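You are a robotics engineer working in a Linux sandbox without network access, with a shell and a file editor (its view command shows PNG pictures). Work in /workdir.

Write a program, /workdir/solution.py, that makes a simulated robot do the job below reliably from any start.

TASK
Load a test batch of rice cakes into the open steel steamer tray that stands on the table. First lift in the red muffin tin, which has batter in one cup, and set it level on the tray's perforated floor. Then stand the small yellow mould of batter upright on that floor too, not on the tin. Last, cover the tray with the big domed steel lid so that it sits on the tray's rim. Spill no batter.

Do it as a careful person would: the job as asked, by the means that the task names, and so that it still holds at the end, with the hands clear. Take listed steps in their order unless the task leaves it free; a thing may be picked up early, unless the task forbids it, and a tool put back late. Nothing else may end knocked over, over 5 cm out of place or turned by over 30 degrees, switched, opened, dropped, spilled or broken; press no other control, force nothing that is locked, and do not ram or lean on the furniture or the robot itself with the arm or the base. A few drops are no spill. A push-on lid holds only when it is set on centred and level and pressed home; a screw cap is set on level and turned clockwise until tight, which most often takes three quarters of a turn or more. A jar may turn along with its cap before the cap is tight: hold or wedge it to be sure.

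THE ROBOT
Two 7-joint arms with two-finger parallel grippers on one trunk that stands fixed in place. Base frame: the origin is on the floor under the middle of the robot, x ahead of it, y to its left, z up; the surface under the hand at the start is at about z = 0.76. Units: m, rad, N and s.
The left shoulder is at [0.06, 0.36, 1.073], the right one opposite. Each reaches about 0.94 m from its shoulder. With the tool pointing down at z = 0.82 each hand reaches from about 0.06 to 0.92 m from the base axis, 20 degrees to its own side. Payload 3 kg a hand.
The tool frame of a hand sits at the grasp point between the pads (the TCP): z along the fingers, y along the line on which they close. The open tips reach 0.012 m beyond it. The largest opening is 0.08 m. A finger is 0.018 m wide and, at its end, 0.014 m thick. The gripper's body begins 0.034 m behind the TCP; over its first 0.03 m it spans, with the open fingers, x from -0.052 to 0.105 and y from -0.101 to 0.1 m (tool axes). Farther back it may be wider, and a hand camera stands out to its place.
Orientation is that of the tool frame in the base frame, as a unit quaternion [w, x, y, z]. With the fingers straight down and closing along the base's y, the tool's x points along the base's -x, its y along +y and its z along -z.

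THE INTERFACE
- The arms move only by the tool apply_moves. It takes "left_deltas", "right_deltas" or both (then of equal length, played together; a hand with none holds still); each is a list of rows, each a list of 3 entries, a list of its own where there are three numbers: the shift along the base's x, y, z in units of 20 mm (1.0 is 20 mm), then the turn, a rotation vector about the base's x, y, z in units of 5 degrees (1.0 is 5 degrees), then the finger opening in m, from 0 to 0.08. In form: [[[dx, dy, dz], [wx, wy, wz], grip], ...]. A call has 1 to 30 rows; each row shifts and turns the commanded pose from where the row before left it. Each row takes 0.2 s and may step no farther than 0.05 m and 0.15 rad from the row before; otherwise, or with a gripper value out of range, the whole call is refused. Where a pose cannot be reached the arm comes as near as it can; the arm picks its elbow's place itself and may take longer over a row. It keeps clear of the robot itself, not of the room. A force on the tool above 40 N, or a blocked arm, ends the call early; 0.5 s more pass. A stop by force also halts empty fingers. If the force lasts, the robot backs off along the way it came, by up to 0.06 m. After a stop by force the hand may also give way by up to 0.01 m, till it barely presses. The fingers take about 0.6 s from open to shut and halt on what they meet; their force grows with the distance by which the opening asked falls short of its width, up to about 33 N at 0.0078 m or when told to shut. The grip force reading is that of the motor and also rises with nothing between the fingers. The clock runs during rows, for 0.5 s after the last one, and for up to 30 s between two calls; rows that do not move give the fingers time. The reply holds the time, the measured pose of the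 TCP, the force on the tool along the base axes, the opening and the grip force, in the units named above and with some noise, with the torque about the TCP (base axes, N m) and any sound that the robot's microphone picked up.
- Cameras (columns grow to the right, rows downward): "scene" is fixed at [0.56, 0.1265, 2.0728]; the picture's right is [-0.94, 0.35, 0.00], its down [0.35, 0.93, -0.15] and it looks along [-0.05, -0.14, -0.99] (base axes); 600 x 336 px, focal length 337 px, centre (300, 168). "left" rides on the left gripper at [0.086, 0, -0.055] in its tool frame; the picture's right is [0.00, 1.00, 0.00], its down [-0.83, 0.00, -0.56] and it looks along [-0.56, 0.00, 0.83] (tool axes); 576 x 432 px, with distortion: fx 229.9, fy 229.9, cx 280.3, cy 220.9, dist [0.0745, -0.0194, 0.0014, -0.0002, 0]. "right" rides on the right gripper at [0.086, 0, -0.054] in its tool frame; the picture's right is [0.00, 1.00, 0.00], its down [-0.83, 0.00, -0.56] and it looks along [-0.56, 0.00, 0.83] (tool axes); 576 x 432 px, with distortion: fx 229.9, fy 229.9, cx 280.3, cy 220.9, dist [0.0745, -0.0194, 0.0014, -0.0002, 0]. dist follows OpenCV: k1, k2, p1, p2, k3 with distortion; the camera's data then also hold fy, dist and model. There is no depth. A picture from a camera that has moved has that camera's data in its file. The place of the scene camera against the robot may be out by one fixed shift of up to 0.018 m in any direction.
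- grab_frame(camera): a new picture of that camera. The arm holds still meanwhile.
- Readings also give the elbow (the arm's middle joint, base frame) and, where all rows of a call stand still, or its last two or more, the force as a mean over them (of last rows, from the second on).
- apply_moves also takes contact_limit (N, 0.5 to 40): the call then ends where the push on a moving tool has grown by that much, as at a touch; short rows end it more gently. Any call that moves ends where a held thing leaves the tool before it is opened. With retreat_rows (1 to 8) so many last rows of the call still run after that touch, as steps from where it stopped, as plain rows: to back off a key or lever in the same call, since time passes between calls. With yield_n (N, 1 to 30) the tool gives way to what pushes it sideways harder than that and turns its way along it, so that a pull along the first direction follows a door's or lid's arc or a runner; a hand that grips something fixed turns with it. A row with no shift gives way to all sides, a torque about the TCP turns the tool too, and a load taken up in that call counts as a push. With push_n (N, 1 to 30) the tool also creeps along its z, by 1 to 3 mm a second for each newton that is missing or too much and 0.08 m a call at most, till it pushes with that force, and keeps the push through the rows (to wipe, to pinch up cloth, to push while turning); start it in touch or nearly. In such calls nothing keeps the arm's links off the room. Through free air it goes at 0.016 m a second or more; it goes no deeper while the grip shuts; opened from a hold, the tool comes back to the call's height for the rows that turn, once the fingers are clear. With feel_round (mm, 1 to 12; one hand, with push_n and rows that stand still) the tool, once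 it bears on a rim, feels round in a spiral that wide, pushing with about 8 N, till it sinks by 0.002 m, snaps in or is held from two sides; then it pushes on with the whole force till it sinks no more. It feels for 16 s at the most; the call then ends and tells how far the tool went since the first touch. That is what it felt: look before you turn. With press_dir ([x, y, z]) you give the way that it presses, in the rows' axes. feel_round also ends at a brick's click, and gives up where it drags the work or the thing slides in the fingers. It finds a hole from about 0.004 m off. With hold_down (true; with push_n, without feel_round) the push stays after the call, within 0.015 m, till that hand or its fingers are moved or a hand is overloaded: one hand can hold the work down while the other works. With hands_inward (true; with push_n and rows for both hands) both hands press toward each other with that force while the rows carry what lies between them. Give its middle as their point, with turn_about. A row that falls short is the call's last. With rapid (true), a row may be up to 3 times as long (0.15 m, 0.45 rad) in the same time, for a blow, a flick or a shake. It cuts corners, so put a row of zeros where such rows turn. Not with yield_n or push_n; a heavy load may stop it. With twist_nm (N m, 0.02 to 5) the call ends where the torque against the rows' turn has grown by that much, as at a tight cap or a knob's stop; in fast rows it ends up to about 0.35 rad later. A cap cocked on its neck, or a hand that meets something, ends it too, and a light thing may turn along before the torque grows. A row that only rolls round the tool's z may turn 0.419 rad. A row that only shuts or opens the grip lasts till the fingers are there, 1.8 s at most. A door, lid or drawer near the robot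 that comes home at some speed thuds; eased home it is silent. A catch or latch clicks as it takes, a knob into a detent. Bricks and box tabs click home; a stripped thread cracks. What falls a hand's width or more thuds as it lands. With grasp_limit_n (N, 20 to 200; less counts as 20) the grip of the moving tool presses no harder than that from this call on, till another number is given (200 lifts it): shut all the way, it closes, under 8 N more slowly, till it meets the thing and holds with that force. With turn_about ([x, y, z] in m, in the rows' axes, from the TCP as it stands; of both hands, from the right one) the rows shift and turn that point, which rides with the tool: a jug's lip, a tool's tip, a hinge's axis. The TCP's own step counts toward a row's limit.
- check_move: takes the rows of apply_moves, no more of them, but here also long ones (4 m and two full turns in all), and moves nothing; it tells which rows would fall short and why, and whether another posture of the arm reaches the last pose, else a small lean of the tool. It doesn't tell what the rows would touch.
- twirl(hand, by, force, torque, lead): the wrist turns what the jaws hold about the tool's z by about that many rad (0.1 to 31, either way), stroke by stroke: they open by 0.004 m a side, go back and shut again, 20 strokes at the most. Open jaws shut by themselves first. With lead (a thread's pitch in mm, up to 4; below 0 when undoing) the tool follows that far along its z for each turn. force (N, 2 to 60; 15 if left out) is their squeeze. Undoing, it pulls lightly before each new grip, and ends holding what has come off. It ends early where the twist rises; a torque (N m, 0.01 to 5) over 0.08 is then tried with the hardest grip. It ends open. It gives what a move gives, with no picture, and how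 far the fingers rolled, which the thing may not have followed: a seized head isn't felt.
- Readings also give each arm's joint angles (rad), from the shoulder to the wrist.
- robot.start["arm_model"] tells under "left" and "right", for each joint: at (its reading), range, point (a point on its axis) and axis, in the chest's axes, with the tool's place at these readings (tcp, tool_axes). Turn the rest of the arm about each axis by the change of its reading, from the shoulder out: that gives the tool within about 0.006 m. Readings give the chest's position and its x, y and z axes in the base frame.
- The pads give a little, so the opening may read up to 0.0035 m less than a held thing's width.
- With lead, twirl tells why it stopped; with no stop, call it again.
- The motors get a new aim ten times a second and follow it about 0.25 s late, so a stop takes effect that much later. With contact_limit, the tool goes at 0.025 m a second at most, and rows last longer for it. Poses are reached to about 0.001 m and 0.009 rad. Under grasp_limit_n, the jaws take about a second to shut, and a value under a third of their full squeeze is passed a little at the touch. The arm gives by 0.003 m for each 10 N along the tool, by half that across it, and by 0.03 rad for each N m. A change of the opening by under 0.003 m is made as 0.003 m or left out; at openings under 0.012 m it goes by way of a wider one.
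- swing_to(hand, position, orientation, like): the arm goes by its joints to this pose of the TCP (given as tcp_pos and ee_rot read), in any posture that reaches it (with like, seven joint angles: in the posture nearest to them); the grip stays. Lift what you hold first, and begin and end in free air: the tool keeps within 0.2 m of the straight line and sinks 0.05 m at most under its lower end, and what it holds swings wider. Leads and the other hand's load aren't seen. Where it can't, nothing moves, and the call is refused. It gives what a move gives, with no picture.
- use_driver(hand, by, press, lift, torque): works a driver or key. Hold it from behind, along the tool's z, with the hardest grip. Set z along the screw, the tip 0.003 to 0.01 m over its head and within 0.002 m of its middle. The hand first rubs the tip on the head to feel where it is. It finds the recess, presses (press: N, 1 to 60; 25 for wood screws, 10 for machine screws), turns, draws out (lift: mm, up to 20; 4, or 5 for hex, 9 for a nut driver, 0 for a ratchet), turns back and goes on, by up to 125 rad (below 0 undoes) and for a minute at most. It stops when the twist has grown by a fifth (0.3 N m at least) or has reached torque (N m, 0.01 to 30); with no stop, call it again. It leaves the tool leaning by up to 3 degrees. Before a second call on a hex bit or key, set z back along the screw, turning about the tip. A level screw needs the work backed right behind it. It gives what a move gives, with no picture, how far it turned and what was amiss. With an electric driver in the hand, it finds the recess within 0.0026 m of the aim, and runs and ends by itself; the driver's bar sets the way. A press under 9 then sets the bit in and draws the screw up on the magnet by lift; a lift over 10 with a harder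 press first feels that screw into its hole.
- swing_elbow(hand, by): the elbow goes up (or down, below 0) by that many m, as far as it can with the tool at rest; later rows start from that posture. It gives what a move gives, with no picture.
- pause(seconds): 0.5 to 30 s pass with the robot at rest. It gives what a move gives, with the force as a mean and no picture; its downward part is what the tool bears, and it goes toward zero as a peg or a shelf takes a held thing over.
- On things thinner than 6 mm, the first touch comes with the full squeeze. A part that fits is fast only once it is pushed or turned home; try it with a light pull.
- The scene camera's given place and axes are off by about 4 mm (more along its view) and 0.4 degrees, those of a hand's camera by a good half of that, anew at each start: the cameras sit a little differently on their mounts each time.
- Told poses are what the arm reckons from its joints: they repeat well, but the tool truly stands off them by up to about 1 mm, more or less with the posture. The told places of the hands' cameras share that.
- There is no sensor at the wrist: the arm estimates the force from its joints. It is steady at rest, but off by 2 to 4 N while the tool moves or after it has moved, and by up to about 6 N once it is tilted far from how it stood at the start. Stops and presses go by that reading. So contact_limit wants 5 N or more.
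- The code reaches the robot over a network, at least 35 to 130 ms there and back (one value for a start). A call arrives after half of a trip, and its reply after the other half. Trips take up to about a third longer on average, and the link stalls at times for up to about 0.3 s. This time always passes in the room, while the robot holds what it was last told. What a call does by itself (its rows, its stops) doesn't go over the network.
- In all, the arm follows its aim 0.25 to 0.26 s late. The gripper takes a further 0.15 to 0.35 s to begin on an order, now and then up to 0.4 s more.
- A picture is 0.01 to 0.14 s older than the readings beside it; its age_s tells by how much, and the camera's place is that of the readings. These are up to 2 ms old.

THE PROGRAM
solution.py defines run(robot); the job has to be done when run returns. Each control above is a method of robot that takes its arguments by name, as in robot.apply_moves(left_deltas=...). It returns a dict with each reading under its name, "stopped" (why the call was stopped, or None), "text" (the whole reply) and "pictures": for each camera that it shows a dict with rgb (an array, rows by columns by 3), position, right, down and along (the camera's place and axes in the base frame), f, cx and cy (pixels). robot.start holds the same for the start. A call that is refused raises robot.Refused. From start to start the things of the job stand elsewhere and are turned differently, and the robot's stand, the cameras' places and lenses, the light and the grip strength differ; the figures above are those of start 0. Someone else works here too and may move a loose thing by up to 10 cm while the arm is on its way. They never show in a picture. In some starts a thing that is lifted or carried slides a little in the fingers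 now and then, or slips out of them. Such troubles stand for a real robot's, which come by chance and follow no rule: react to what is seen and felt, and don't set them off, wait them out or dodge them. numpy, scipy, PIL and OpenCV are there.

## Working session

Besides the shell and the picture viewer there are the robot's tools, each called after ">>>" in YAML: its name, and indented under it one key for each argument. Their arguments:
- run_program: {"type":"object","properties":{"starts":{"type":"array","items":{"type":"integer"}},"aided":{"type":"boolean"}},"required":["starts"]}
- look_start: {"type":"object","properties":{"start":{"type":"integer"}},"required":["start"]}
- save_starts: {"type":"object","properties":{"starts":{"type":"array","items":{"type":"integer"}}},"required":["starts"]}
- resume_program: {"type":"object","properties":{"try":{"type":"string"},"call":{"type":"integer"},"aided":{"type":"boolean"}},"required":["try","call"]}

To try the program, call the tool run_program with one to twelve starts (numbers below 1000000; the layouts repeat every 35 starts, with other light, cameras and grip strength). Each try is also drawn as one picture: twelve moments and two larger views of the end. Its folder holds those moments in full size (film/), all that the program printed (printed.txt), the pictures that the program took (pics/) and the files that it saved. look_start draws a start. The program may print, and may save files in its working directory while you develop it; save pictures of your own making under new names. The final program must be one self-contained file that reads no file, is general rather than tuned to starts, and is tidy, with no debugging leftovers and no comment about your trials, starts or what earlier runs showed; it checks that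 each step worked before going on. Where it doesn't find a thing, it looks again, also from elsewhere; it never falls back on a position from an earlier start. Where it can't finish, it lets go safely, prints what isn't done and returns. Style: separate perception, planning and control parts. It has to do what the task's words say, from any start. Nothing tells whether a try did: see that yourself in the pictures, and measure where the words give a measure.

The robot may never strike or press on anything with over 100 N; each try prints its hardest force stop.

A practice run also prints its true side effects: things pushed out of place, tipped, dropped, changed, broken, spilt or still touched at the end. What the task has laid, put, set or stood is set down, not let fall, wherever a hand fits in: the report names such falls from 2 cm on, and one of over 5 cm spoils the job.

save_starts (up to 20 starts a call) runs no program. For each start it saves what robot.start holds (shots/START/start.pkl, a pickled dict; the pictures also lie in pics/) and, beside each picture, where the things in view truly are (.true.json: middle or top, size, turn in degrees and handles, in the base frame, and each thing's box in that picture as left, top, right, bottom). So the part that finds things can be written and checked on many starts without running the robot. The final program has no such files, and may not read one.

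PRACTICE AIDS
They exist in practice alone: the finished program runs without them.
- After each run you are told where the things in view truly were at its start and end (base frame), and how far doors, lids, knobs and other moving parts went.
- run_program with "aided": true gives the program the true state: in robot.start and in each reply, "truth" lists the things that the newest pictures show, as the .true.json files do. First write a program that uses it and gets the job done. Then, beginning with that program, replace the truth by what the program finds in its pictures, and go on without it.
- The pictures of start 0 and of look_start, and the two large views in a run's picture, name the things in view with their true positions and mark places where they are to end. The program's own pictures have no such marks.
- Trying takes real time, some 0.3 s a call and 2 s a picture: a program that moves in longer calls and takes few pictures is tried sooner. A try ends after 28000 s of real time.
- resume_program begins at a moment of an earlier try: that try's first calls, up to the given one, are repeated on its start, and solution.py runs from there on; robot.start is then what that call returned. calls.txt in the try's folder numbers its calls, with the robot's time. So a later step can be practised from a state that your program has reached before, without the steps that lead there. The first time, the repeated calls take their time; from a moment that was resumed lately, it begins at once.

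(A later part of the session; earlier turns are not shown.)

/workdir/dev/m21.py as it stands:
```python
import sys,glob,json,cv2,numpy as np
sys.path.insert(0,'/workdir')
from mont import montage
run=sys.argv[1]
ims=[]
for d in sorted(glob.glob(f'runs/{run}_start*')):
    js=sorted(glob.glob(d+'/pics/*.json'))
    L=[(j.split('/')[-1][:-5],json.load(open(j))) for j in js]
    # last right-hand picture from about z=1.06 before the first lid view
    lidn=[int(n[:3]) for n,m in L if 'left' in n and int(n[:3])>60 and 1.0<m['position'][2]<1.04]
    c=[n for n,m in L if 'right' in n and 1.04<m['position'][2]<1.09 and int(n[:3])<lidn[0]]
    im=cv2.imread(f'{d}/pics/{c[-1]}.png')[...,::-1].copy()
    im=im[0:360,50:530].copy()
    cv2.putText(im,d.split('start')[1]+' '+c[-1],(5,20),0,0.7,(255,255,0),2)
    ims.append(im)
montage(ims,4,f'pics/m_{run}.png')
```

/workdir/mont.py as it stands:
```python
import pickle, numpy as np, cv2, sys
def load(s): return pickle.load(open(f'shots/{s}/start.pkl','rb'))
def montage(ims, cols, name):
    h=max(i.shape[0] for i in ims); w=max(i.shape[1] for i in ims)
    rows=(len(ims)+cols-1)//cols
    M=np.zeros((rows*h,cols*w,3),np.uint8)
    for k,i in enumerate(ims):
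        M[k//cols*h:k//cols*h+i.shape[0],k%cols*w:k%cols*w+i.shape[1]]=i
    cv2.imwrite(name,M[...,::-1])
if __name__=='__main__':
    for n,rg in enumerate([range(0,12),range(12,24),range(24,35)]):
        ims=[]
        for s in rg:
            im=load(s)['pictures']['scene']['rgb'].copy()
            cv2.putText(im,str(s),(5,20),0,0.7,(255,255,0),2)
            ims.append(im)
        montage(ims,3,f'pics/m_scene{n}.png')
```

>>> run_program:
  starts: [3034,3072,3113,3138,3164,3188,3220,3262,3301,3343,3381,3425]

```text
start 3034: the program ran to its end; ended at 207 s after 123 calls; force stops 0; side effects: none; picture: runs/036_start3034/film.png
truly, at the start (base frame, m): spare muffin tin middle [0.46, -0.28, 0.776], turned 0.0 degrees; upper steamer tray top [0.82, -0.1, 0.763], turned -70.0 degrees; puto mould middle [0.419, -0.032, 0.775], turned -135.0 degrees; steamer lid middle [0.57, 0.3, 0.874], turned -90.0 degrees; rim of the upper steamer tray top [0.82, -0.1, 0.866], turned -78.0 degrees
truly, at the end (base frame, m): steamer lid middle [0.821, -0.1, 0.984], turned -31.0 degrees; anthurium leaf middle [1.012, -0.454, 1.012], turned to 0.1 degrees (shut -25.0, open 35.0); anthurium flower middle [1.076, -0.507, 1.108], turned to 0.0 degrees (shut -25.0, open 35.0); part-topped muffin tin middle [0.74, -0.552, 0.776], turned 127.0 degrees
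truly, parts that move: anthurium leaf turns from -25 (shut) to 35 (open) degrees: 0 at the start, 0 to 0.1 on the way, 0.1 at the end; anthurium leaf turns from -25 (shut) to 35 (open) degrees: 0 at the start, 0 to 0 on the way, 0 at the end; anthurium leaf turns from -25 (shut) to 35 (open) degrees: 0.1 at the start, 0.1 to 0.1 on the way, 0.1 at the end; anthurium leaf turns from -25 (shut) to 35 (open) degrees: 0 at the start, 0 to 0 on the way, 0 at the end; anthurium flower turns from -25 (shut) to 35 (open) degrees: -0 at the start, -0 to -0 on the way, -0 at the end; anthurium leaf turns from -25 (shut) to 35 (open) degrees: 0.1 at the start, 0.1 to 0.1 on the way, 0.1 at the end; anthurium leaf turns from -25 (shut) to 35 (open) degrees: 0.1 at the start, 0.1 to 0.1 on the way, 0.1 at the end; anthurium flower turns from -25 (shut) to 35 (open) degrees: 0 at the start, 0 to 0 on the way, 0 at the end
While covering the tray with the lid: it slipped out of the fingers.
Done: the tin and the mould stand in the tray, and the lid sits on its rim.

start 3072: the program ran to its end; ended at 207 s after 124 calls; force stops 0; side effects: none; picture: runs/036_start3072/film.png
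truly, at the start (base frame, m): spare muffin tin middle [0.36, -0.38, 0.776], turned 0.0 degrees; upper steamer tray top [0.72, -0.2, 0.763], turned -70.0 degrees; puto mould middle [0.32, -0.196, 0.775], turned -93.0 degrees; steamer lid middle [0.47, 0.2, 0.874], turned -90.0 degrees; rim of the upper steamer tray top [0.72, -0.2, 0.866], turned -78.0 degrees
truly, at the end (base frame, m): steamer lid middle [0.721, -0.199, 0.984], turned -40.0 degrees; anthurium leaf middle [0.912, -0.554, 1.012], turned to 0.1 degrees (shut -25.0, open 35.0)
truly, parts that move: anthurium leaf turns from -25 (shut) to 35 (open) degrees: 0 at the start, 0 to 0 on the way, 0 at the end; anthurium leaf turns from -25 (shut) to 35 (open) degrees: 0.1 at the start, 0.1 to 0.1 on the way, 0.1 at the end; anthurium leaf turns from -25 (shut) to 35 (open) degrees: 0 at the start, 0 to 0 on the way, 0 at the end; anthurium flower turns from -25 (shut) to 35 (open) degrees: -0 at the start, -0 to -0 on the way, -0 at the end; anthurium leaf turns from -25 (shut) to 35 (open) degrees: 0.1 at the start, 0.1 to 0.1 on the way, 0.1 at the end; anthurium leaf turns from -25 (shut) to 35 (open) degrees: 0.1 at the start, 0.1 to 0.1 on the way, 0.1 at the end; anthurium leaf turns from -25 (shut) to 35 (open) degrees: 0.1 at the start, 0.1 to 0.1 on the way, 0.1 at the end; anthurium's soil slides from 0 (shut) to 1 (open) mm: -0 at the start, -0 to -0 on the way, -0 at the end
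While setting the tin on the tray's floor: it slipped out of the fingers.
Done: the tin and the mould stand in the tray, and the lid sits on its rim.

start 3113: the program ran to its end; ended at 176 s after 103 calls; force stops 0; side effects: none; picture: runs/036_start3113/film.png
truly, at the start (base frame, m): spare muffin tin middle [0.36, -0.23, 0.776], turned 0.0 degrees; upper steamer tray top [0.72, -0.05, 0.763], turned -70.0 degrees; puto mould middle [0.308, -0.01, 0.775], turned 131.0 degrees; steamer lid middle [0.47, 0.35, 0.874], turned -90.0 degrees; rim of the upper steamer tray top [0.72, -0.05, 0.866], turned -78.0 degrees; upper steamer tray middle [0.72, -0.05, 0.85], turned -70.0 degrees; anthurium leaf middle [0.912, -0.404, 1.012], turned to 0.1 degrees (shut -25.0, open 35.0)
truly, at the end (base frame, m): steamer lid middle [0.72, -0.05, 0.984], turned -32.0 degrees; anthurium leaf middle [0.912, -0.404, 1.012], turned to 0.1 degrees (shut -25.0, open 35.0); anthurium flower middle [0.976, -0.457, 1.108], turned to 0.0 degrees (shut -25.0, open 35.0); anthurium flower middle [1.035, -0.328, 1.143], turned to -0.0 degrees (shut -25.0, open 35.0); anthurium leaf middle [0.94, -0.473, 0.93], turned to 0.1 degrees (shut -25.0, open 35.0); part-topped muffin tin middle [0.64, -0.502, 0.776], turned 127.0 degrees
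truly, parts that move: anthurium leaf turns from -25 (shut) to 35 (open) degrees: 0.1 at the start, 0 to 0.1 on the way, 0 at the end; anthurium leaf turns from -25 (shut) to 35 (open) degrees: 0 at the start, 0 to 0 on the way, 0 at the end; anthurium leaf turns from -25 (shut) to 35 (open) degrees: 0.1 at the start, 0.1 to 0.1 on the way, 0.1 at the end; anthurium leaf turns from -25 (shut) to 35 (open) degrees: 0 at the start, 0 to 0 on the way, 0 at the end; anthurium flower turns from -25 (shut) to 35 (open) degrees: -0 at the start, -0 to -0 on the way, -0 at the end; anthurium leaf turns from -25 (shut) to 35 (open) degrees: 0.1 at the start, 0.1 to 0.1 on the way, 0.1 at the end; anthurium leaf turns from -25 (shut) to 35 (open) degrees: 0.1 at the start, 0.1 to 0.1 on the way, 0.1 at the end; anthurium flower turns from -25 (shut) to 35 (open) degrees: 0 at the start, 0 to 0 on the way, 0 at the end
Done: the tin and the mould stand in the tray, and the lid sits on its rim.

start 3138: the program ran to its end; ended at 171 s after 101 calls; force stops 0; side effects: none; picture: runs/036_start3138/film.png
truly, at the start (base frame, m): spare muffin tin middle [0.41, -0.23, 0.776], turned 0.0 degrees; upper steamer tray top [0.77, -0.05, 0.763], turned -70.0 degrees; puto mould middle [0.302, -0.014, 0.775], turned -82.0 degrees; steamer lid middle [0.52, 0.35, 0.874], turned -90.0 degrees; rim of the upper steamer tray top [0.77, -0.05, 0.866], turned -78.0 degrees
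truly, at the end (base frame, m): steamer lid middle [0.771, -0.05, 0.984], turned -30.0 degrees; anthurium leaf middle [0.962, -0.403, 1.012], turned to 0.1 degrees (shut -25.0, open 35.0); anthurium flower middle [1.026, -0.457, 1.108], turned to 0.0 degrees (shut -25.0, open 35.0); anthurium flower middle [1.085, -0.328, 1.143], turned to -0.0 degrees (shut -25.0, open 35.0); part-topped muffin tin middle [0.69, -0.502, 0.776], turned 127.0 degrees; anthurium leaf middle [0.99, -0.473, 0.93], turned to 0.1 degrees (shut -25.0, open 35.0)
truly, parts that move: anthurium leaf turns from -25 (shut) to 35 (open) degrees: 0 at the start, 0 to 0 on the way, 0 at the end; anthurium leaf turns from -25 (shut) to 35 (open) degrees: 0 at the start, 0 to 0 on the way, 0 at the end; anthurium leaf turns from -25 (shut) to 35 (open) degrees: 0.1 at the start, 0.1 to 0.1 on the way, 0.1 at the end; anthurium leaf turns from -25 (shut) to 35 (open) degrees: 0 at the start, 0 to 0 on the way, 0 at the end; anthurium flower turns from -25 (shut) to 35 (open) degrees: -0 at the start, -0 to -0 on the way, -0 at the end; anthurium leaf turns from -25 (shut) to 35 (open) degrees: 0.1 at the start, 0.1 to 0.1 on the way, 0.1 at the end; anthurium leaf turns from -25 (shut) to 35 (open) degrees: 0.1 at the start, 0.1 to 0.1 on the way, 0.1 at the end; anthurium flower turns from -25 (shut) to 35 (open) degrees: 0 at the start, 0 to 0 on the way, 0 at the end
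Done: the tin and the mould stand in the tray, and the lid sits on its rim.

start 3164: the program ran to its end; ended at 166 s after 100 calls; force stops 0; side effects: none; picture: runs/036_start3164/film.png
truly, at the start (base frame, m): spare muffin tin middle [0.36, -0.23, 0.776], turned 0.0 degrees; upper steamer tray top [0.72, -0.05, 0.763], turned -70.0 degrees; puto mould middle [0.314, 0.066, 0.775], turned -171.0 degrees; steamer lid middle [0.47, 0.35, 0.874], turned -90.0 degrees; rim of the upper steamer tray top [0.72, -0.05, 0.866], turned -78.0 degrees; upper steamer tray middle [0.72, -0.05, 0.85], turned -70.0 degrees; anthurium leaf middle [0.912, -0.404, 1.012], turned to 0.1 degrees (shut -25.0, open 35.0); anthurium leaf middle [1.021, -0.255, 0.998], turned to 0.0 degrees (shut -25.0, open 35.0); anthurium flower middle [1.035, -0.328, 1.143], turned to -0.0 degrees (shut -25.0, open 35.0); anthurium flower middle [0.976, -0.457, 1.108], turned to 0.0 degrees (shut -25.0, open 35.0); anthurium leaf middle [1.062, -0.287, 1.096], turned to 0.0 degrees (shut -25.0, open 35.0); part-topped muffin tin middle [0.64, -0.502, 0.776], turned 127.0 degrees; anthurium leaf middle [0.94, -0.473, 0.93], turned to 0.1 degrees (shut -25.0, open 35.0)
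truly, at the end (base frame, m): steamer lid middle [0.72, -0.051, 0.984], turned -32.0 degrees; anthurium leaf middle [0.912, -0.404, 1.012], turned to 0.1 degrees (shut -25.0, open 35.0); anthurium flower middle [0.976, -0.457, 1.108], turned to 0.0 degrees (shut -25.0, open 35.0); anthurium flower middle [1.035, -0.328, 1.143], turned to -0.0 degrees (shut -25.0, open 35.0); anthurium leaf middle [0.94, -0.473, 0.93], turned to 0.1 degrees (shut -25.0, open 35.0); part-topped muffin tin middle [0.64, -0.502, 0.776], turned 127.0 degrees
truly, parts that move: anthurium leaf turns from -25 (shut) to 35 (open) degrees: 0.1 at the start, 0.1 to 0.1 on the way, 0.1 at the end; anthurium leaf turns from -25 (shut) to 35 (open) degrees: 0 at the start, 0 to 0 on the way, 0 at the end; anthurium flower turns from -25 (shut) to 35 (open) degrees: -0 at the start, -0 to -0 on the way, -0 at the end; anthurium flower turns from -25 (shut) to 35 (open) degrees: 0 at the start, 0 to 0 on the way, 0 at the end; anthurium leaf turns from -25 (shut) to 35 (open) degrees: 0 at the start, 0 to 0 on the way, 0 at the end; anthurium leaf turns from -25 (shut) to 35 (open) degrees: 0.1 at the start, 0.1 to 0.1 on the way, 0.1 at the end; anthurium leaf turns from -25 (shut) to 35 (open) degrees: 0 at the start, 0 to 0 on the way, 0 at the end; anthurium leaf turns from -25 (shut) to 35 (open) degrees: 0.1 at the start, 0.1 to 0.1 on the way, 0.1 at the end
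Done: the tin and the mould stand in the tray, and the lid sits on its rim.

start 3188: the program ran to its end; ended at 164 s after 100 calls; force stops 0; side effects: none; picture: runs/036_start3188/film.png
truly, at the start (base frame, m): spare muffin tin middle [0.36, -0.28, 0.776], turned 0.0 degrees; upper steamer tray top [0.72, -0.1, 0.763], turned -70.0 degrees; puto mould middle [0.321, -0.06, 0.775], turned 157.0 degrees; steamer lid middle [0.47, 0.3, 0.874], turned -90.0 degrees; rim of the upper steamer tray top [0.72, -0.1, 0.866], turned -78.0 degrees; upper steamer tray middle [0.72, -0.1, 0.85], turned -70.0 degrees
truly, at the end (base frame, m): steamer lid middle [0.719, -0.099, 0.984], turned -35.0 degrees; anthurium leaf middle [0.912, -0.454, 1.012], turned to 0.1 degrees (shut -25.0, open 35.0); anthurium flower middle [0.976, -0.507, 1.108], turned to 0.0 degrees (shut -25.0, open 35.0); part-topped muffin tin middle [0.64, -0.552, 0.776], turned 127.0 degrees
truly, parts that move: anthurium leaf turns from -25 (shut) to 35 (open) degrees: 0.1 at the start, 0.1 to 0.1 on the way, 0.1 at the end; anthurium leaf turns from -25 (shut) to 35 (open) degrees: 0 at the start, 0 to 0 on the way, 0 at the end; anthurium leaf turns from -25 (shut) to 35 (open) degrees: 0 at the start, 0 to 0 on the way, 0 at the end; anthurium flower turns from -25 (shut) to 35 (open) degrees: -0 at the start, -0 to -0 on the way, -0 at the end; anthurium leaf turns from -25 (shut) to 35 (open) degrees: 0.1 at the start, 0.1 to 0.1 on the way, 0.1 at the end; anthurium leaf turns from -25 (shut) to 35 (open) degrees: 0.1 at the start, 0.1 to 0.1 on the way, 0.1 at the end; anthurium flower turns from -25 (shut) to 35 (open) degrees: 0 at the start, 0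 to 0 on the way, 0 at the end; anthurium leaf turns from -25 (shut) to 35 (open) degrees: 0.1 at the start, 0.1 to 0.1 on the way, 0.1 at the end
Done: the tin and the mould stand in the tray, and the lid sits on its rim.

start 3220: the program ran to its end; ended at 167 s after 100 calls; force stops 0; side effects: none; picture: runs/036_start3220/film.png
truly, at the start (base frame, m): spare muffin tin middle [0.36, -0.28, 0.776], turned 0.0 degrees; upper steamer tray top [0.72, -0.1, 0.763], turned -70.0 degrees; puto mould middle [0.265, 0.008, 0.775], turned -127.0 degrees; steamer lid middle [0.47, 0.3, 0.874], turned -90.0 degrees; rim of the upper steamer tray top [0.72, -0.1, 0.866], turned -78.0 degrees; upper steamer tray middle [0.72, -0.1, 0.85], turned -70.0 degrees; anthurium leaf middle [0.912, -0.454, 1.012], turned to 0.1 degrees (shut -25.0, open 35.0)
truly, at the end (base frame, m): steamer lid middle [0.721, -0.101, 0.984], turned -35.0 degrees; anthurium leaf middle [0.912, -0.454, 1.012], turned to 0.1 degrees (shut -25.0, open 35.0); anthurium flower middle [0.976, -0.507, 1.108], turned to 0.0 degrees (shut -25.0, open 35.0); part-topped muffin tin middle [0.64, -0.552, 0.776], turned 127.0 degrees
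truly, parts that move: anthurium leaf turns from -25 (shut) to 35 (open) degrees: 0.1 at the start, 0 to 0.1 on the way, 0.1 at the end; anthurium leaf turns from -25 (shut) to 35 (open) degrees: 0.1 at the start, 0.1 to 0.1 on the way, 0.1 at the end; anthurium leaf turns from -25 (shut) to 35 (open) degrees: 0 at the start, 0 to 0 on the way, 0 at the end; anthurium leaf turns from -25 (shut) to 35 (open) degrees: 0 at the start, 0 to 0 on the way, 0 at the end; anthurium flower turns from -25 (shut) to 35 (open) degrees: -0 at the start, -0 to -0 on the way, -0 at the end; anthurium leaf turns from -25 (shut) to 35 (open) degrees: 0.1 at the start, 0.1 to 0.1 on the way, 0.1 at the end; anthurium leaf turns from -25 (shut) to 35 (open) degrees: 0.1 at the start, 0.1 to 0.1 on the way, 0.1 at the end; anthurium flower turns from -25 (shut) to 35 (open) degrees: 0 at the start, 0 to 0 on the way, 0 at the end
Done: the tin and the mould stand in the tray, and the lid sits on its rim.

start 3262: the program ran to its end; ended at 171 s after 103 calls; force stops 0; side effects: none; picture: runs/036_start3262/film.png
truly, at the start (base frame, m): spare muffin tin middle [0.41, -0.23, 0.776], turned 0.0 degrees; upper steamer tray top [0.77, -0.05, 0.763], turned -70.0 degrees; puto mould middle [0.316, 0.007, 0.775], turned -15.0 degrees; steamer lid middle [0.52, 0.35, 0.874], turned -90.0 degrees; rim of the upper steamer tray top [0.77, -0.05, 0.866], turned -78.0 degrees
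truly, at the end (base frame, m): steamer lid middle [0.77, -0.05, 0.984], turned -30.0 degrees; anthurium leaf middle [0.962, -0.403, 1.012], turned to 0.1 degrees (shut -25.0, open 35.0); anthurium flower middle [1.026, -0.457, 1.108], turned to 0.0 degrees (shut -25.0, open 35.0); part-topped muffin tin middle [0.69, -0.502, 0.776], turned 127.0 degrees; anthurium flower middle [1.085, -0.328, 1.143], turned to -0.0 degrees (shut -25.0, open 35.0); anthurium leaf middle [0.99, -0.473, 0.93], turned to 0.1 degrees (shut -25.0, open 35.0)
truly, parts that move: anthurium leaf turns from -25 (shut) to 35 (open) degrees: 0 at the start, 0 to 0 on the way, 0 at the end; anthurium leaf turns from -25 (shut) to 35 (open) degrees: 0 at the start, 0 to 0 on the way, 0 at the end; anthurium leaf turns from -25 (shut) to 35 (open) degrees: 0.1 at the start, 0.1 to 0.1 on the way, 0.1 at the end; anthurium leaf turns from -25 (shut) to 35 (open) degrees: 0 at the start, 0 to 0 on the way, 0 at the end; anthurium flower turns from -25 (shut) to 35 (open) degrees: -0 at the start, -0 to -0 on the way, -0 at the end; anthurium leaf turns from -25 (shut) to 35 (open) degrees: 0.1 at the start, 0.1 to 0.1 on the way, 0.1 at the end; anthurium leaf turns from -25 (shut) to 35 (open) degrees: 0.1 at the start, 0.1 to 0.1 on the way, 0.1 at the end; anthurium flower turns from -25 (shut) to 35 (open) degrees: 0 at the start, 0 to 0 on the way, 0 at the end
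Done: the tin and the mould stand in the tray, and the lid sits on its rim.

start 3301: the program ran to its end; ended at 175 s after 101 calls; force stops 0; side effects: none; picture: runs/036_start3301/film.png
truly, at the start (base frame, m): spare muffin tin middle [0.36, -0.28, 0.776], turned 0.0 degrees; upper steamer tray top [0.72, -0.1, 0.763], turned -70.0 degrees; puto mould middle [0.319, -0.077, 0.775], turned -110.0 degrees; steamer lid middle [0.47, 0.3, 0.874], turned -90.0 degrees; rim of the upper steamer tray top [0.72, -0.1, 0.866], turned -78.0 degrees; anthurium leaf middle [0.912, -0.454, 1.012], turned to 0.1 degrees (shut -25.0, open 35.0); part-topped muffin tin middle [0.64, -0.552, 0.776], turned 127.0 degrees; anthurium flower middle [0.976, -0.507, 1.108], turned to 0.0 degrees (shut -25.0, open 35.0); upper steamer tray middle [0.72, -0.1, 0.85], turned -70.0 degrees; anthurium leaf middle [0.94, -0.523, 0.93], turned to 0.1 degrees (shut -25.0, open 35.0); anthurium flower middle [1.035, -0.378, 1.143], turned to -0.0 degrees (shut -25.0, open 35.0); anthurium leaf middle [1.021, -0.305, 0.998], turned to 0.0 degrees (shut -25.0, open 35.0)
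truly, at the end (base frame, m): steamer lid middle [0.721, -0.1, 0.984], turned -35.0 degrees; anthurium leaf middle [0.912, -0.454, 1.012], turned to 0.1 degrees (shut -25.0, open 35.0); anthurium flower middle [0.976, -0.507, 1.108], turned to 0.0 degrees (shut -25.0, open 35.0); part-topped muffin tin middle [0.64, -0.552, 0.776], turned 127.0 degrees
truly, parts that move: anthurium leaf turns from -25 (shut) to 35 (open) degrees: 0.1 at the start, 0.1 to 0.1 on the way, 0.1 at the end; anthurium flower turns from -25 (shut) to 35 (open) degrees: 0 at the start, 0 to 0 on the way, 0 at the end; anthurium leaf turns from -25 (shut) to 35 (open) degrees: 0.1 at the start, 0.1 to 0.1 on the way, 0.1 at the end; anthurium flower turns from -25 (shut) to 35 (open) degrees: -0 at the start, -0 to -0 on the way, -0 at the end; anthurium leaf turns from -25 (shut) to 35 (open) degrees: 0 at the start, 0 to 0 on the way, 0 at the end; anthurium leaf turns from -25 (shut) to 35 (open) degrees: 0 at the start, 0 to 0.1 on the way, 0.1 at the end; anthurium leaf turns from -25 (shut) to 35 (open) degrees: 0 at the start, 0 to 0 on the way, 0 at the end; anthurium leaf turns from -25 (shut) to 35 (open) degrees: 0.1 at the start, 0.1 to 0.1 on the way, 0.1 at the end
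Done: the tin and the mould stand in the tray, and the lid sits on its rim.

start 3343: the program ran to its end; ended at 193 s after 121 calls; force stops 0; side effects: none; picture: runs/036_start3343/film.png
truly, at the start (base frame, m): spare muffin tin middle [0.36, -0.28, 0.776], turned 0.0 degrees; upper steamer tray top [0.72, -0.1, 0.763], turned -70.0 degrees; puto mould middle [0.338, -0.073, 0.775], turned 87.0 degrees; steamer lid middle [0.47, 0.3, 0.874], turned -90.0 degrees; rim of the upper steamer tray top [0.72, -0.1, 0.866], turned -78.0 degrees; upper steamer tray middle [0.72, -0.1, 0.85], turned -70.0 degrees; sauce ladle middle [0.82, 0.39, 0.79], turned -6.0 degrees
truly, at the end (base frame, m): steamer lid middle [0.721, -0.102, 0.984], turned -35.0 degrees; anthurium leaf middle [0.912, -0.454, 1.012], turned to 0.1 degrees (shut -25.0, open 35.0); anthurium flower middle [0.976, -0.507, 1.108], turned to 0.0 degrees (shut -25.0, open 35.0); part-topped muffin tin middle [0.64, -0.552, 0.776], turned 127.0 degrees
truly, parts that move: anthurium leaf turns from -25 (shut) to 35 (open) degrees: 0 at the start, 0 to 0.1 on the way, 0.1 at the end; anthurium leaf turns from -25 (shut) to 35 (open) degrees: 0.1 at the start, 0.1 to 0.1 on the way, 0.1 at the end; anthurium leaf turns from -25 (shut) to 35 (open) degrees: 0 at the start, 0 to 0 on the way, 0 at the end; anthurium leaf turns from -25 (shut) to 35 (open) degrees: 0 at the start, 0 to 0 on the way, 0 at the end; anthurium flower turns from -25 (shut) to 35 (open) degrees: -0 at the start, -0 to -0 on the way, 0 at the end; anthurium leaf turns from -25 (shut) to 35 (open) degrees: 0.1 at the start, 0.1 to 0.1 on the way, 0.1 at the end; anthurium leaf turns from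 -25 (shut) to 35 (open) degrees: 0.1 at the start, 0.1 to 0.1 on the way, 0.1 at the end; anthurium's soil slides from 0 (shut) to 1 (open) mm: -0 at the start, -0 to -0 on the way, -0 at the end
While setting the tin on the tray's floor: it slipped out of the fingers.
Done: the tin and the mould stand in the tray, and the lid sits on its rim.

start 3381: the program ran to its end; ended at 166 s after 103 calls; force stops 0; side effects: none; picture: runs/036_start3381/film.png
truly, at the start (base frame, m): spare muffin tin middle [0.36, -0.28, 0.776], turned 0.0 degrees; upper steamer tray top [0.72, -0.1, 0.763], turned -70.0 degrees; puto mould middle [0.259, 0.007, 0.775], turned -86.0 degrees; steamer lid middle [0.47, 0.3, 0.874], turned -90.0 degrees; rim of the upper steamer tray top [0.72, -0.1, 0.866], turned -78.0 degrees; upper steamer tray middle [0.72, -0.1, 0.85], turned -70.0 degrees; anthurium leaf middle [0.912, -0.453, 1.012], turned to 0.1 degrees (shut -25.0, open 35.0)
truly, at the end (base frame, m): steamer lid middle [0.72, -0.101, 0.984], turned -35.0 degrees; anthurium leaf middle [0.912, -0.453, 1.012], turned to 0.1 degrees (shut -25.0, open 35.0); anthurium flower middle [0.976, -0.507, 1.108], turned to 0.0 degrees (shut -25.0, open 35.0); part-topped muffin tin middle [0.64, -0.552, 0.776], turned 127.0 degrees
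truly, parts that move: anthurium leaf turns from -25 (shut) to 35 (open) degrees: 0.1 at the start, 0.1 to 0.1 on the way, 0.1 at the end; anthurium leaf turns from -25 (shut) to 35 (open) degrees: 0.1 at the start, 0.1 to 0.1 on the way, 0.1 at the end; anthurium leaf turns from -25 (shut) to 35 (open) degrees: 0 at the start, 0 to 0 on the way, 0 at the end; anthurium leaf turns from -25 (shut) to 35 (open) degrees: 0 at the start, 0 to 0 on the way, 0 at the end; anthurium flower turns from -25 (shut) to 35 (open) degrees: -0 at the start, -0 to -0 on the way, -0 at the end; anthurium leaf turns from -25 (shut) to 35 (open) degrees: 0.1 at the start, 0.1 to 0.1 on the way, 0.1 at the end; anthurium leaf turns from -25 (shut) to 35 (open) degrees: 0.1 at the start, 0.1 to 0.1 on the way, 0.1 at the end; anthurium flower turns from -25 (shut) to 35 (open) degrees: 0 at the start, 0 to 0 on the way, 0 at the end
Done: the tin and the mould stand in the tray, and the lid sits on its rim.

start 3425: the program ran to its end; ended at 166 s after 100 calls; force stops 0; side effects: none; picture: runs/036_start3425/film.png
truly, at the start (base frame, m): spare muffin tin middle [0.41, -0.23, 0.776], turned 0.0 degrees; upper steamer tray top [0.77, -0.05, 0.763], turned -70.0 degrees; puto mould middle [0.317, 0.021, 0.775], turned 155.0 degrees; steamer lid middle [0.52, 0.35, 0.874], turned -90.0 degrees; rim of the upper steamer tray top [0.77, -0.05, 0.866], turned -78.0 degrees
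truly, at the end (base frame, m): steamer lid middle [0.77, -0.05, 0.984], turned -30.0 degrees; anthurium leaf middle [0.962, -0.404, 1.012], turned to 0.1 degrees (shut -25.0, open 35.0); anthurium flower middle [1.026, -0.457, 1.108], turned to 0.0 degrees (shut -25.0, open 35.0); anthurium flower middle [1.085, -0.328, 1.143], turned to -0.0 degrees (shut -25.0, open 35.0); part-topped muffin tin middle [0.69, -0.502, 0.776], turned 127.0 degrees; anthurium leaf middle [0.99, -0.473, 0.93], turned to 0.1 degrees (shut -25.0, open 35.0)
truly, parts that move: anthurium leaf turns from -25 (shut) to 35 (open) degrees: 0 at the start, 0 to 0 on the way, 0 at the end; anthurium leaf turns from -25 (shut) to 35 (open) degrees: 0 at the start, 0 to 0 on the way, 0 at the end; anthurium leaf turns from -25 (shut) to 35 (open) degrees: 0.1 at the start, 0.1 to 0.1 on the way, 0.1 at the end; anthurium leaf turns from -25 (shut) to 35 (open) degrees: 0 at the start, 0 to 0 on the way, 0 at the end; anthurium flower turns from -25 (shut) to 35 (open) degrees: -0 at the start, -0 to -0 on the way, -0 at the end; anthurium leaf turns from -25 (shut) to 35 (open) degrees: 0.1 at the start, 0.1 to 0.1 on the way, 0.1 at the end; anthurium leaf turns from -25 (shut) to 35 (open) degrees: 0.1 at the start, 0.1 to 0.1 on the way, 0.1 at the end; anthurium flower turns from -25 (shut) to 35 (open) degrees: 0 at the start, 0 to 0 on the way, 0 at the end
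Done: the tin and the mould stand in the tray, and the lid sits on its rim.
```

```bash
cd /workdir && python dev/m21.py 036 && ls runs/036_start3034 && for s in 3034 3072 3343; do echo == $s; cat runs/036_start$s/printed.txt; done
```

```text
calls.txt
film
film.png
pics
printed.txt
solution.py
== 3034
While covering the tray with the lid: it slipped out of the fingers.
Done: the tin and the mould stand in the tray, and the lid sits on its rim.
== 3072
While setting the tin on the tray's floor: it slipped out of the fingers.
Done: the tin and the mould stand in the tray, and the lid sits on its rim.
== 3343
While setting the tin on the tray's floor: it slipped out of the fingers.
Done: the tin and the mould stand in the tray, and the lid sits on its rim.
```

View /workdir/pics/m_036.png

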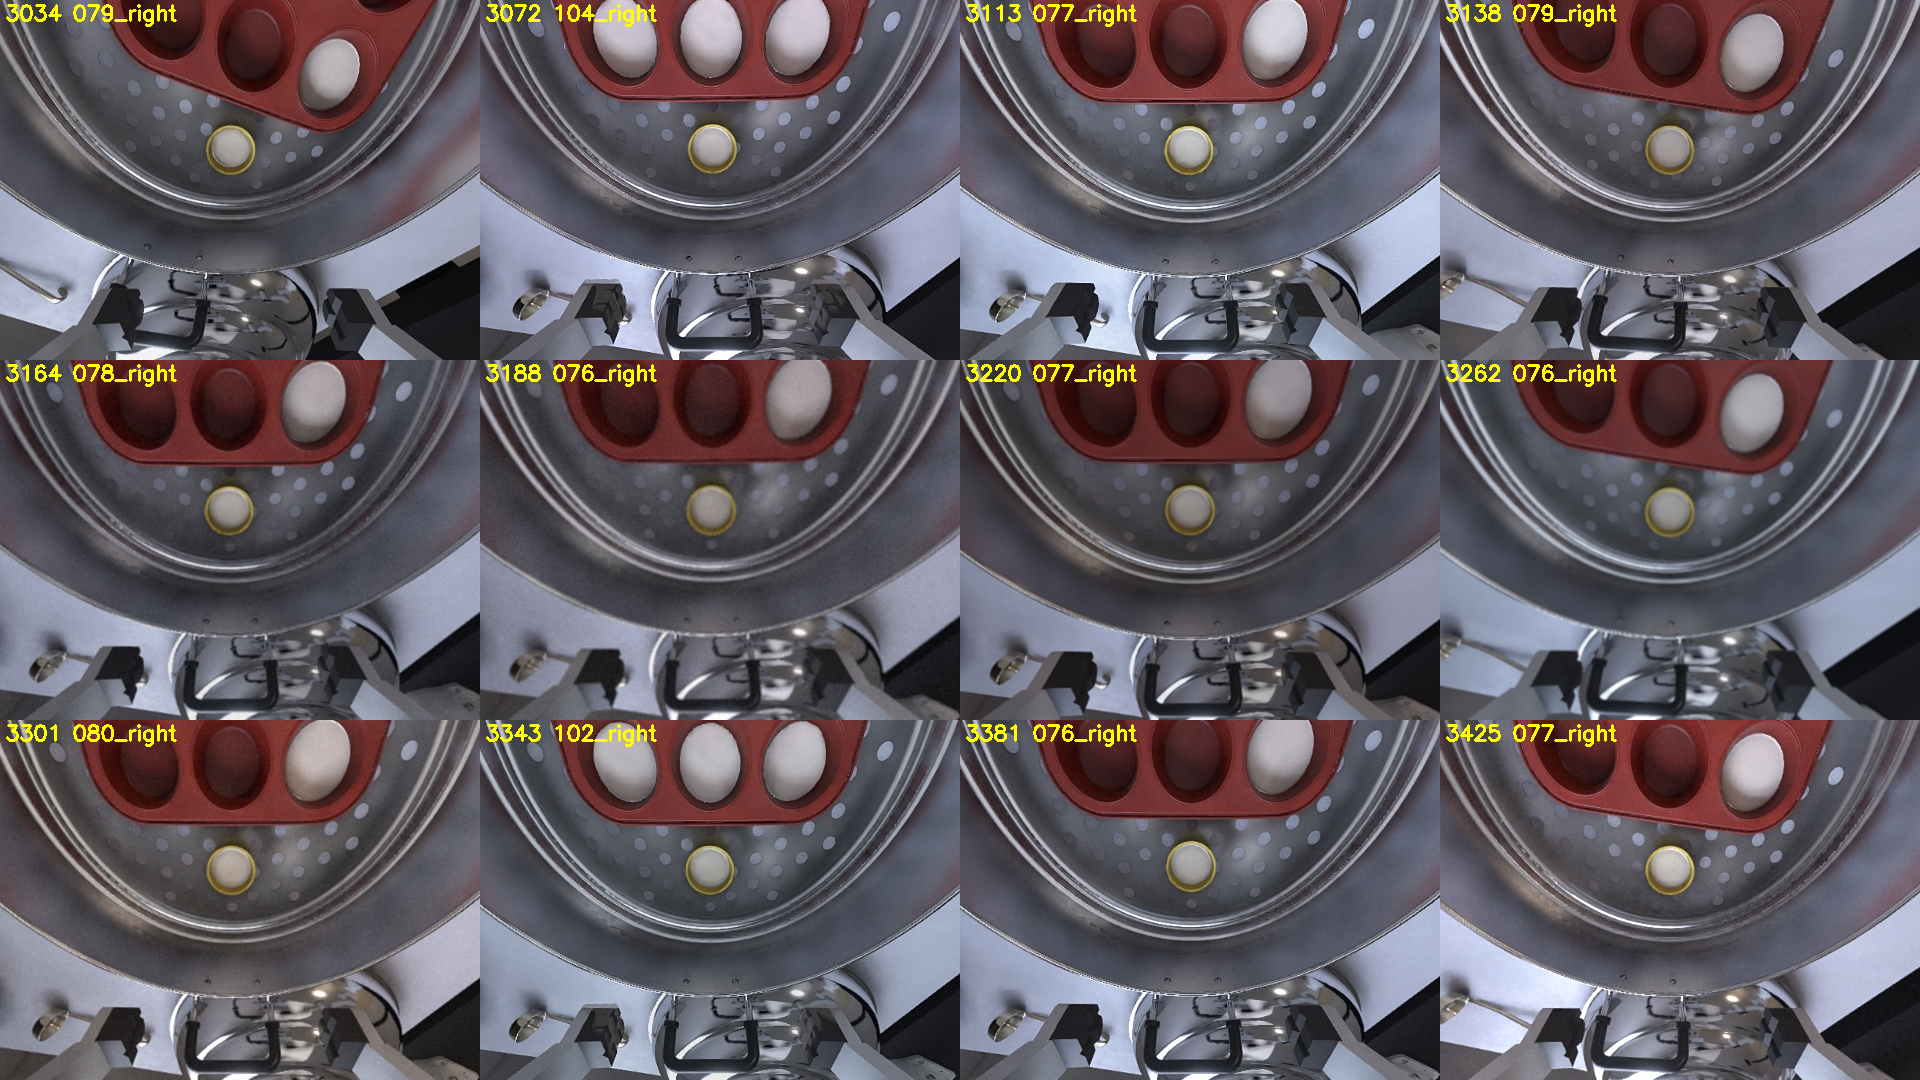

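```bash
cd /workdir && for s in 3072 3343; do echo == $s; sed -n 20,70p runs/036_start$s/calls.txt | cut -c1-170; ls runs/036_start$s/pics | grep png | tr '\n' ' '; echo; done
```

```text
== 3072
20 32.2 s grab_frame
21 33.6 s check_move
22 37.0 s apply_moves
23 37.2 s grab_frame
24 39.2 s apply_moves
25 39.3 s grab_frame
26 41.3 s apply_moves
27 43.8 s apply_moves
28 45.0 s apply_moves
29 46.6 s apply_moves
30 48.4 s apply_moves
31 49.2 s apply_moves
32 50.5 s apply_moves
33 51.9 s apply_moves
34 53.7 s apply_moves
35 55.1 s apply_moves
36 57.4 s apply_moves
37 60.0 s apply_moves
38 60.2 s grab_frame
39 61.7 s apply_moves
40 61.8 s grab_frame
41 63.0 s check_move
42 66.5 s apply_moves
43 66.6 s grab_frame
44 68.6 s apply_moves
45 68.7 s grab_frame
46 70.7 s apply_moves
47 73.1 s apply_moves
48 75.0 s apply_moves
49 77.0 s apply_moves
50 79.3 s apply_moves
51 85.5 s apply_moves
52 86.3 s apply_moves
53 86.5 s grab_frame
54 89.9 s apply_moves
55 92.3 s apply_moves
56 93.5 s apply_moves
57 94.7 s apply_moves
58 96.4 s apply_moves
59 98.6 s apply_moves
60 98.7 s grab_frame
61 101.8 s apply_moves
62 101.8 s grab_frame
63 103.9 s apply_moves
64 104.0 s grab_frame
65 105.3 s check_move
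66 109.3 s apply_moves
67 109.4 s grab_frame
68 112.6 s apply_moves
69 112.7 s grab_frame
70 115.2 s apply_moves
000_left.png 000_right.png 000_scene.png 002_right.png 004_right.png 007_right.png 011_left.png 013_left.png 015_left.png 017_right.png 019_left.png 022_right.png 024_left.png 028_right.png 031_right.png 047_right.png 049_left.png 053_right.png 056_right.png 066_left.png 075_right.png 077_right.png 080_left.png 083_right.png 086_right.png 096_left.png 104_right.png 107_left.png 110_left.png 112_left.png 114_left.png 123_left.png 125_right.png 130_right.png 133_left.png 134_right.png 136_left.png 137_right.png 144_left.png 146_left.png 149_right.png 
== 3343
20 30.0 s grab_frame
21 31.2 s check_move
22 34.7 s apply_moves
23 34.7 s grab_frame
24 36.8 s apply_moves
25 36.8 s grab_frame
26 38.7 s apply_moves
27 41.0 s apply_moves
28 42.7 s apply_moves
29 44.1 s apply_moves
30 45.7 s apply_moves
31 46.4 s apply_moves
32 47.8 s apply_moves
33 49.3 s apply_moves
34 51.1 s apply_moves
35 52.2 s apply_moves
36 54.4 s apply_moves
37 57.1 s apply_moves
38 57.2 s grab_frame
39 58.5 s apply_moves
40 58.5 s grab_frame
41 59.6 s check_move
42 63.0 s apply_moves
43 63.0 s grab_frame
44 65.0 s apply_moves
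45 65.0 s grab_frame
46 66.9 s apply_moves
47 69.2 s apply_moves
48 70.9 s apply_moves
49 72.8 s apply_moves
50 74.7 s apply_moves
51 80.1 s apply_moves
52 80.8 s apply_moves
53 80.9 s grab_frame
54 84.1 s apply_moves
55 86.5 s apply_moves
56 87.5 s apply_moves
57 88.7 s apply_moves
58 90.3 s apply_moves
59 92.4 s apply_moves
60 92.5 s grab_frame
61 95.6 s apply_moves
62 95.6 s grab_frame
63 97.7 s apply_moves
64 97.7 s grab_frame
65 99.0 s check_move
66 102.4 s apply_moves
67 102.4 s grab_frame
68 105.3 s apply_moves
69 105.3 s grab_frame
70 107.7 s apply_moves
000_left.png 000_right.png 000_scene.png 002_right.png 004_right.png 007_right.png 010_left.png 013_left.png 015_left.png 016_right.png 019_left.png 021_right.png 024_left.png 027_right.png 030_right.png 046_right.png 048_left.png 052_right.png 055_right.png 065_left.png 074_right.png 076_right.png 079_left.png 082_right.png 085_right.png 095_left.png 102_right.png 106_left.png 108_left.png 110_left.png 113_left.png 121_left.png 123_right.png 128_right.png 131_left.png 132_right.png 139_left.png 141_left.png 143_right.png 
```

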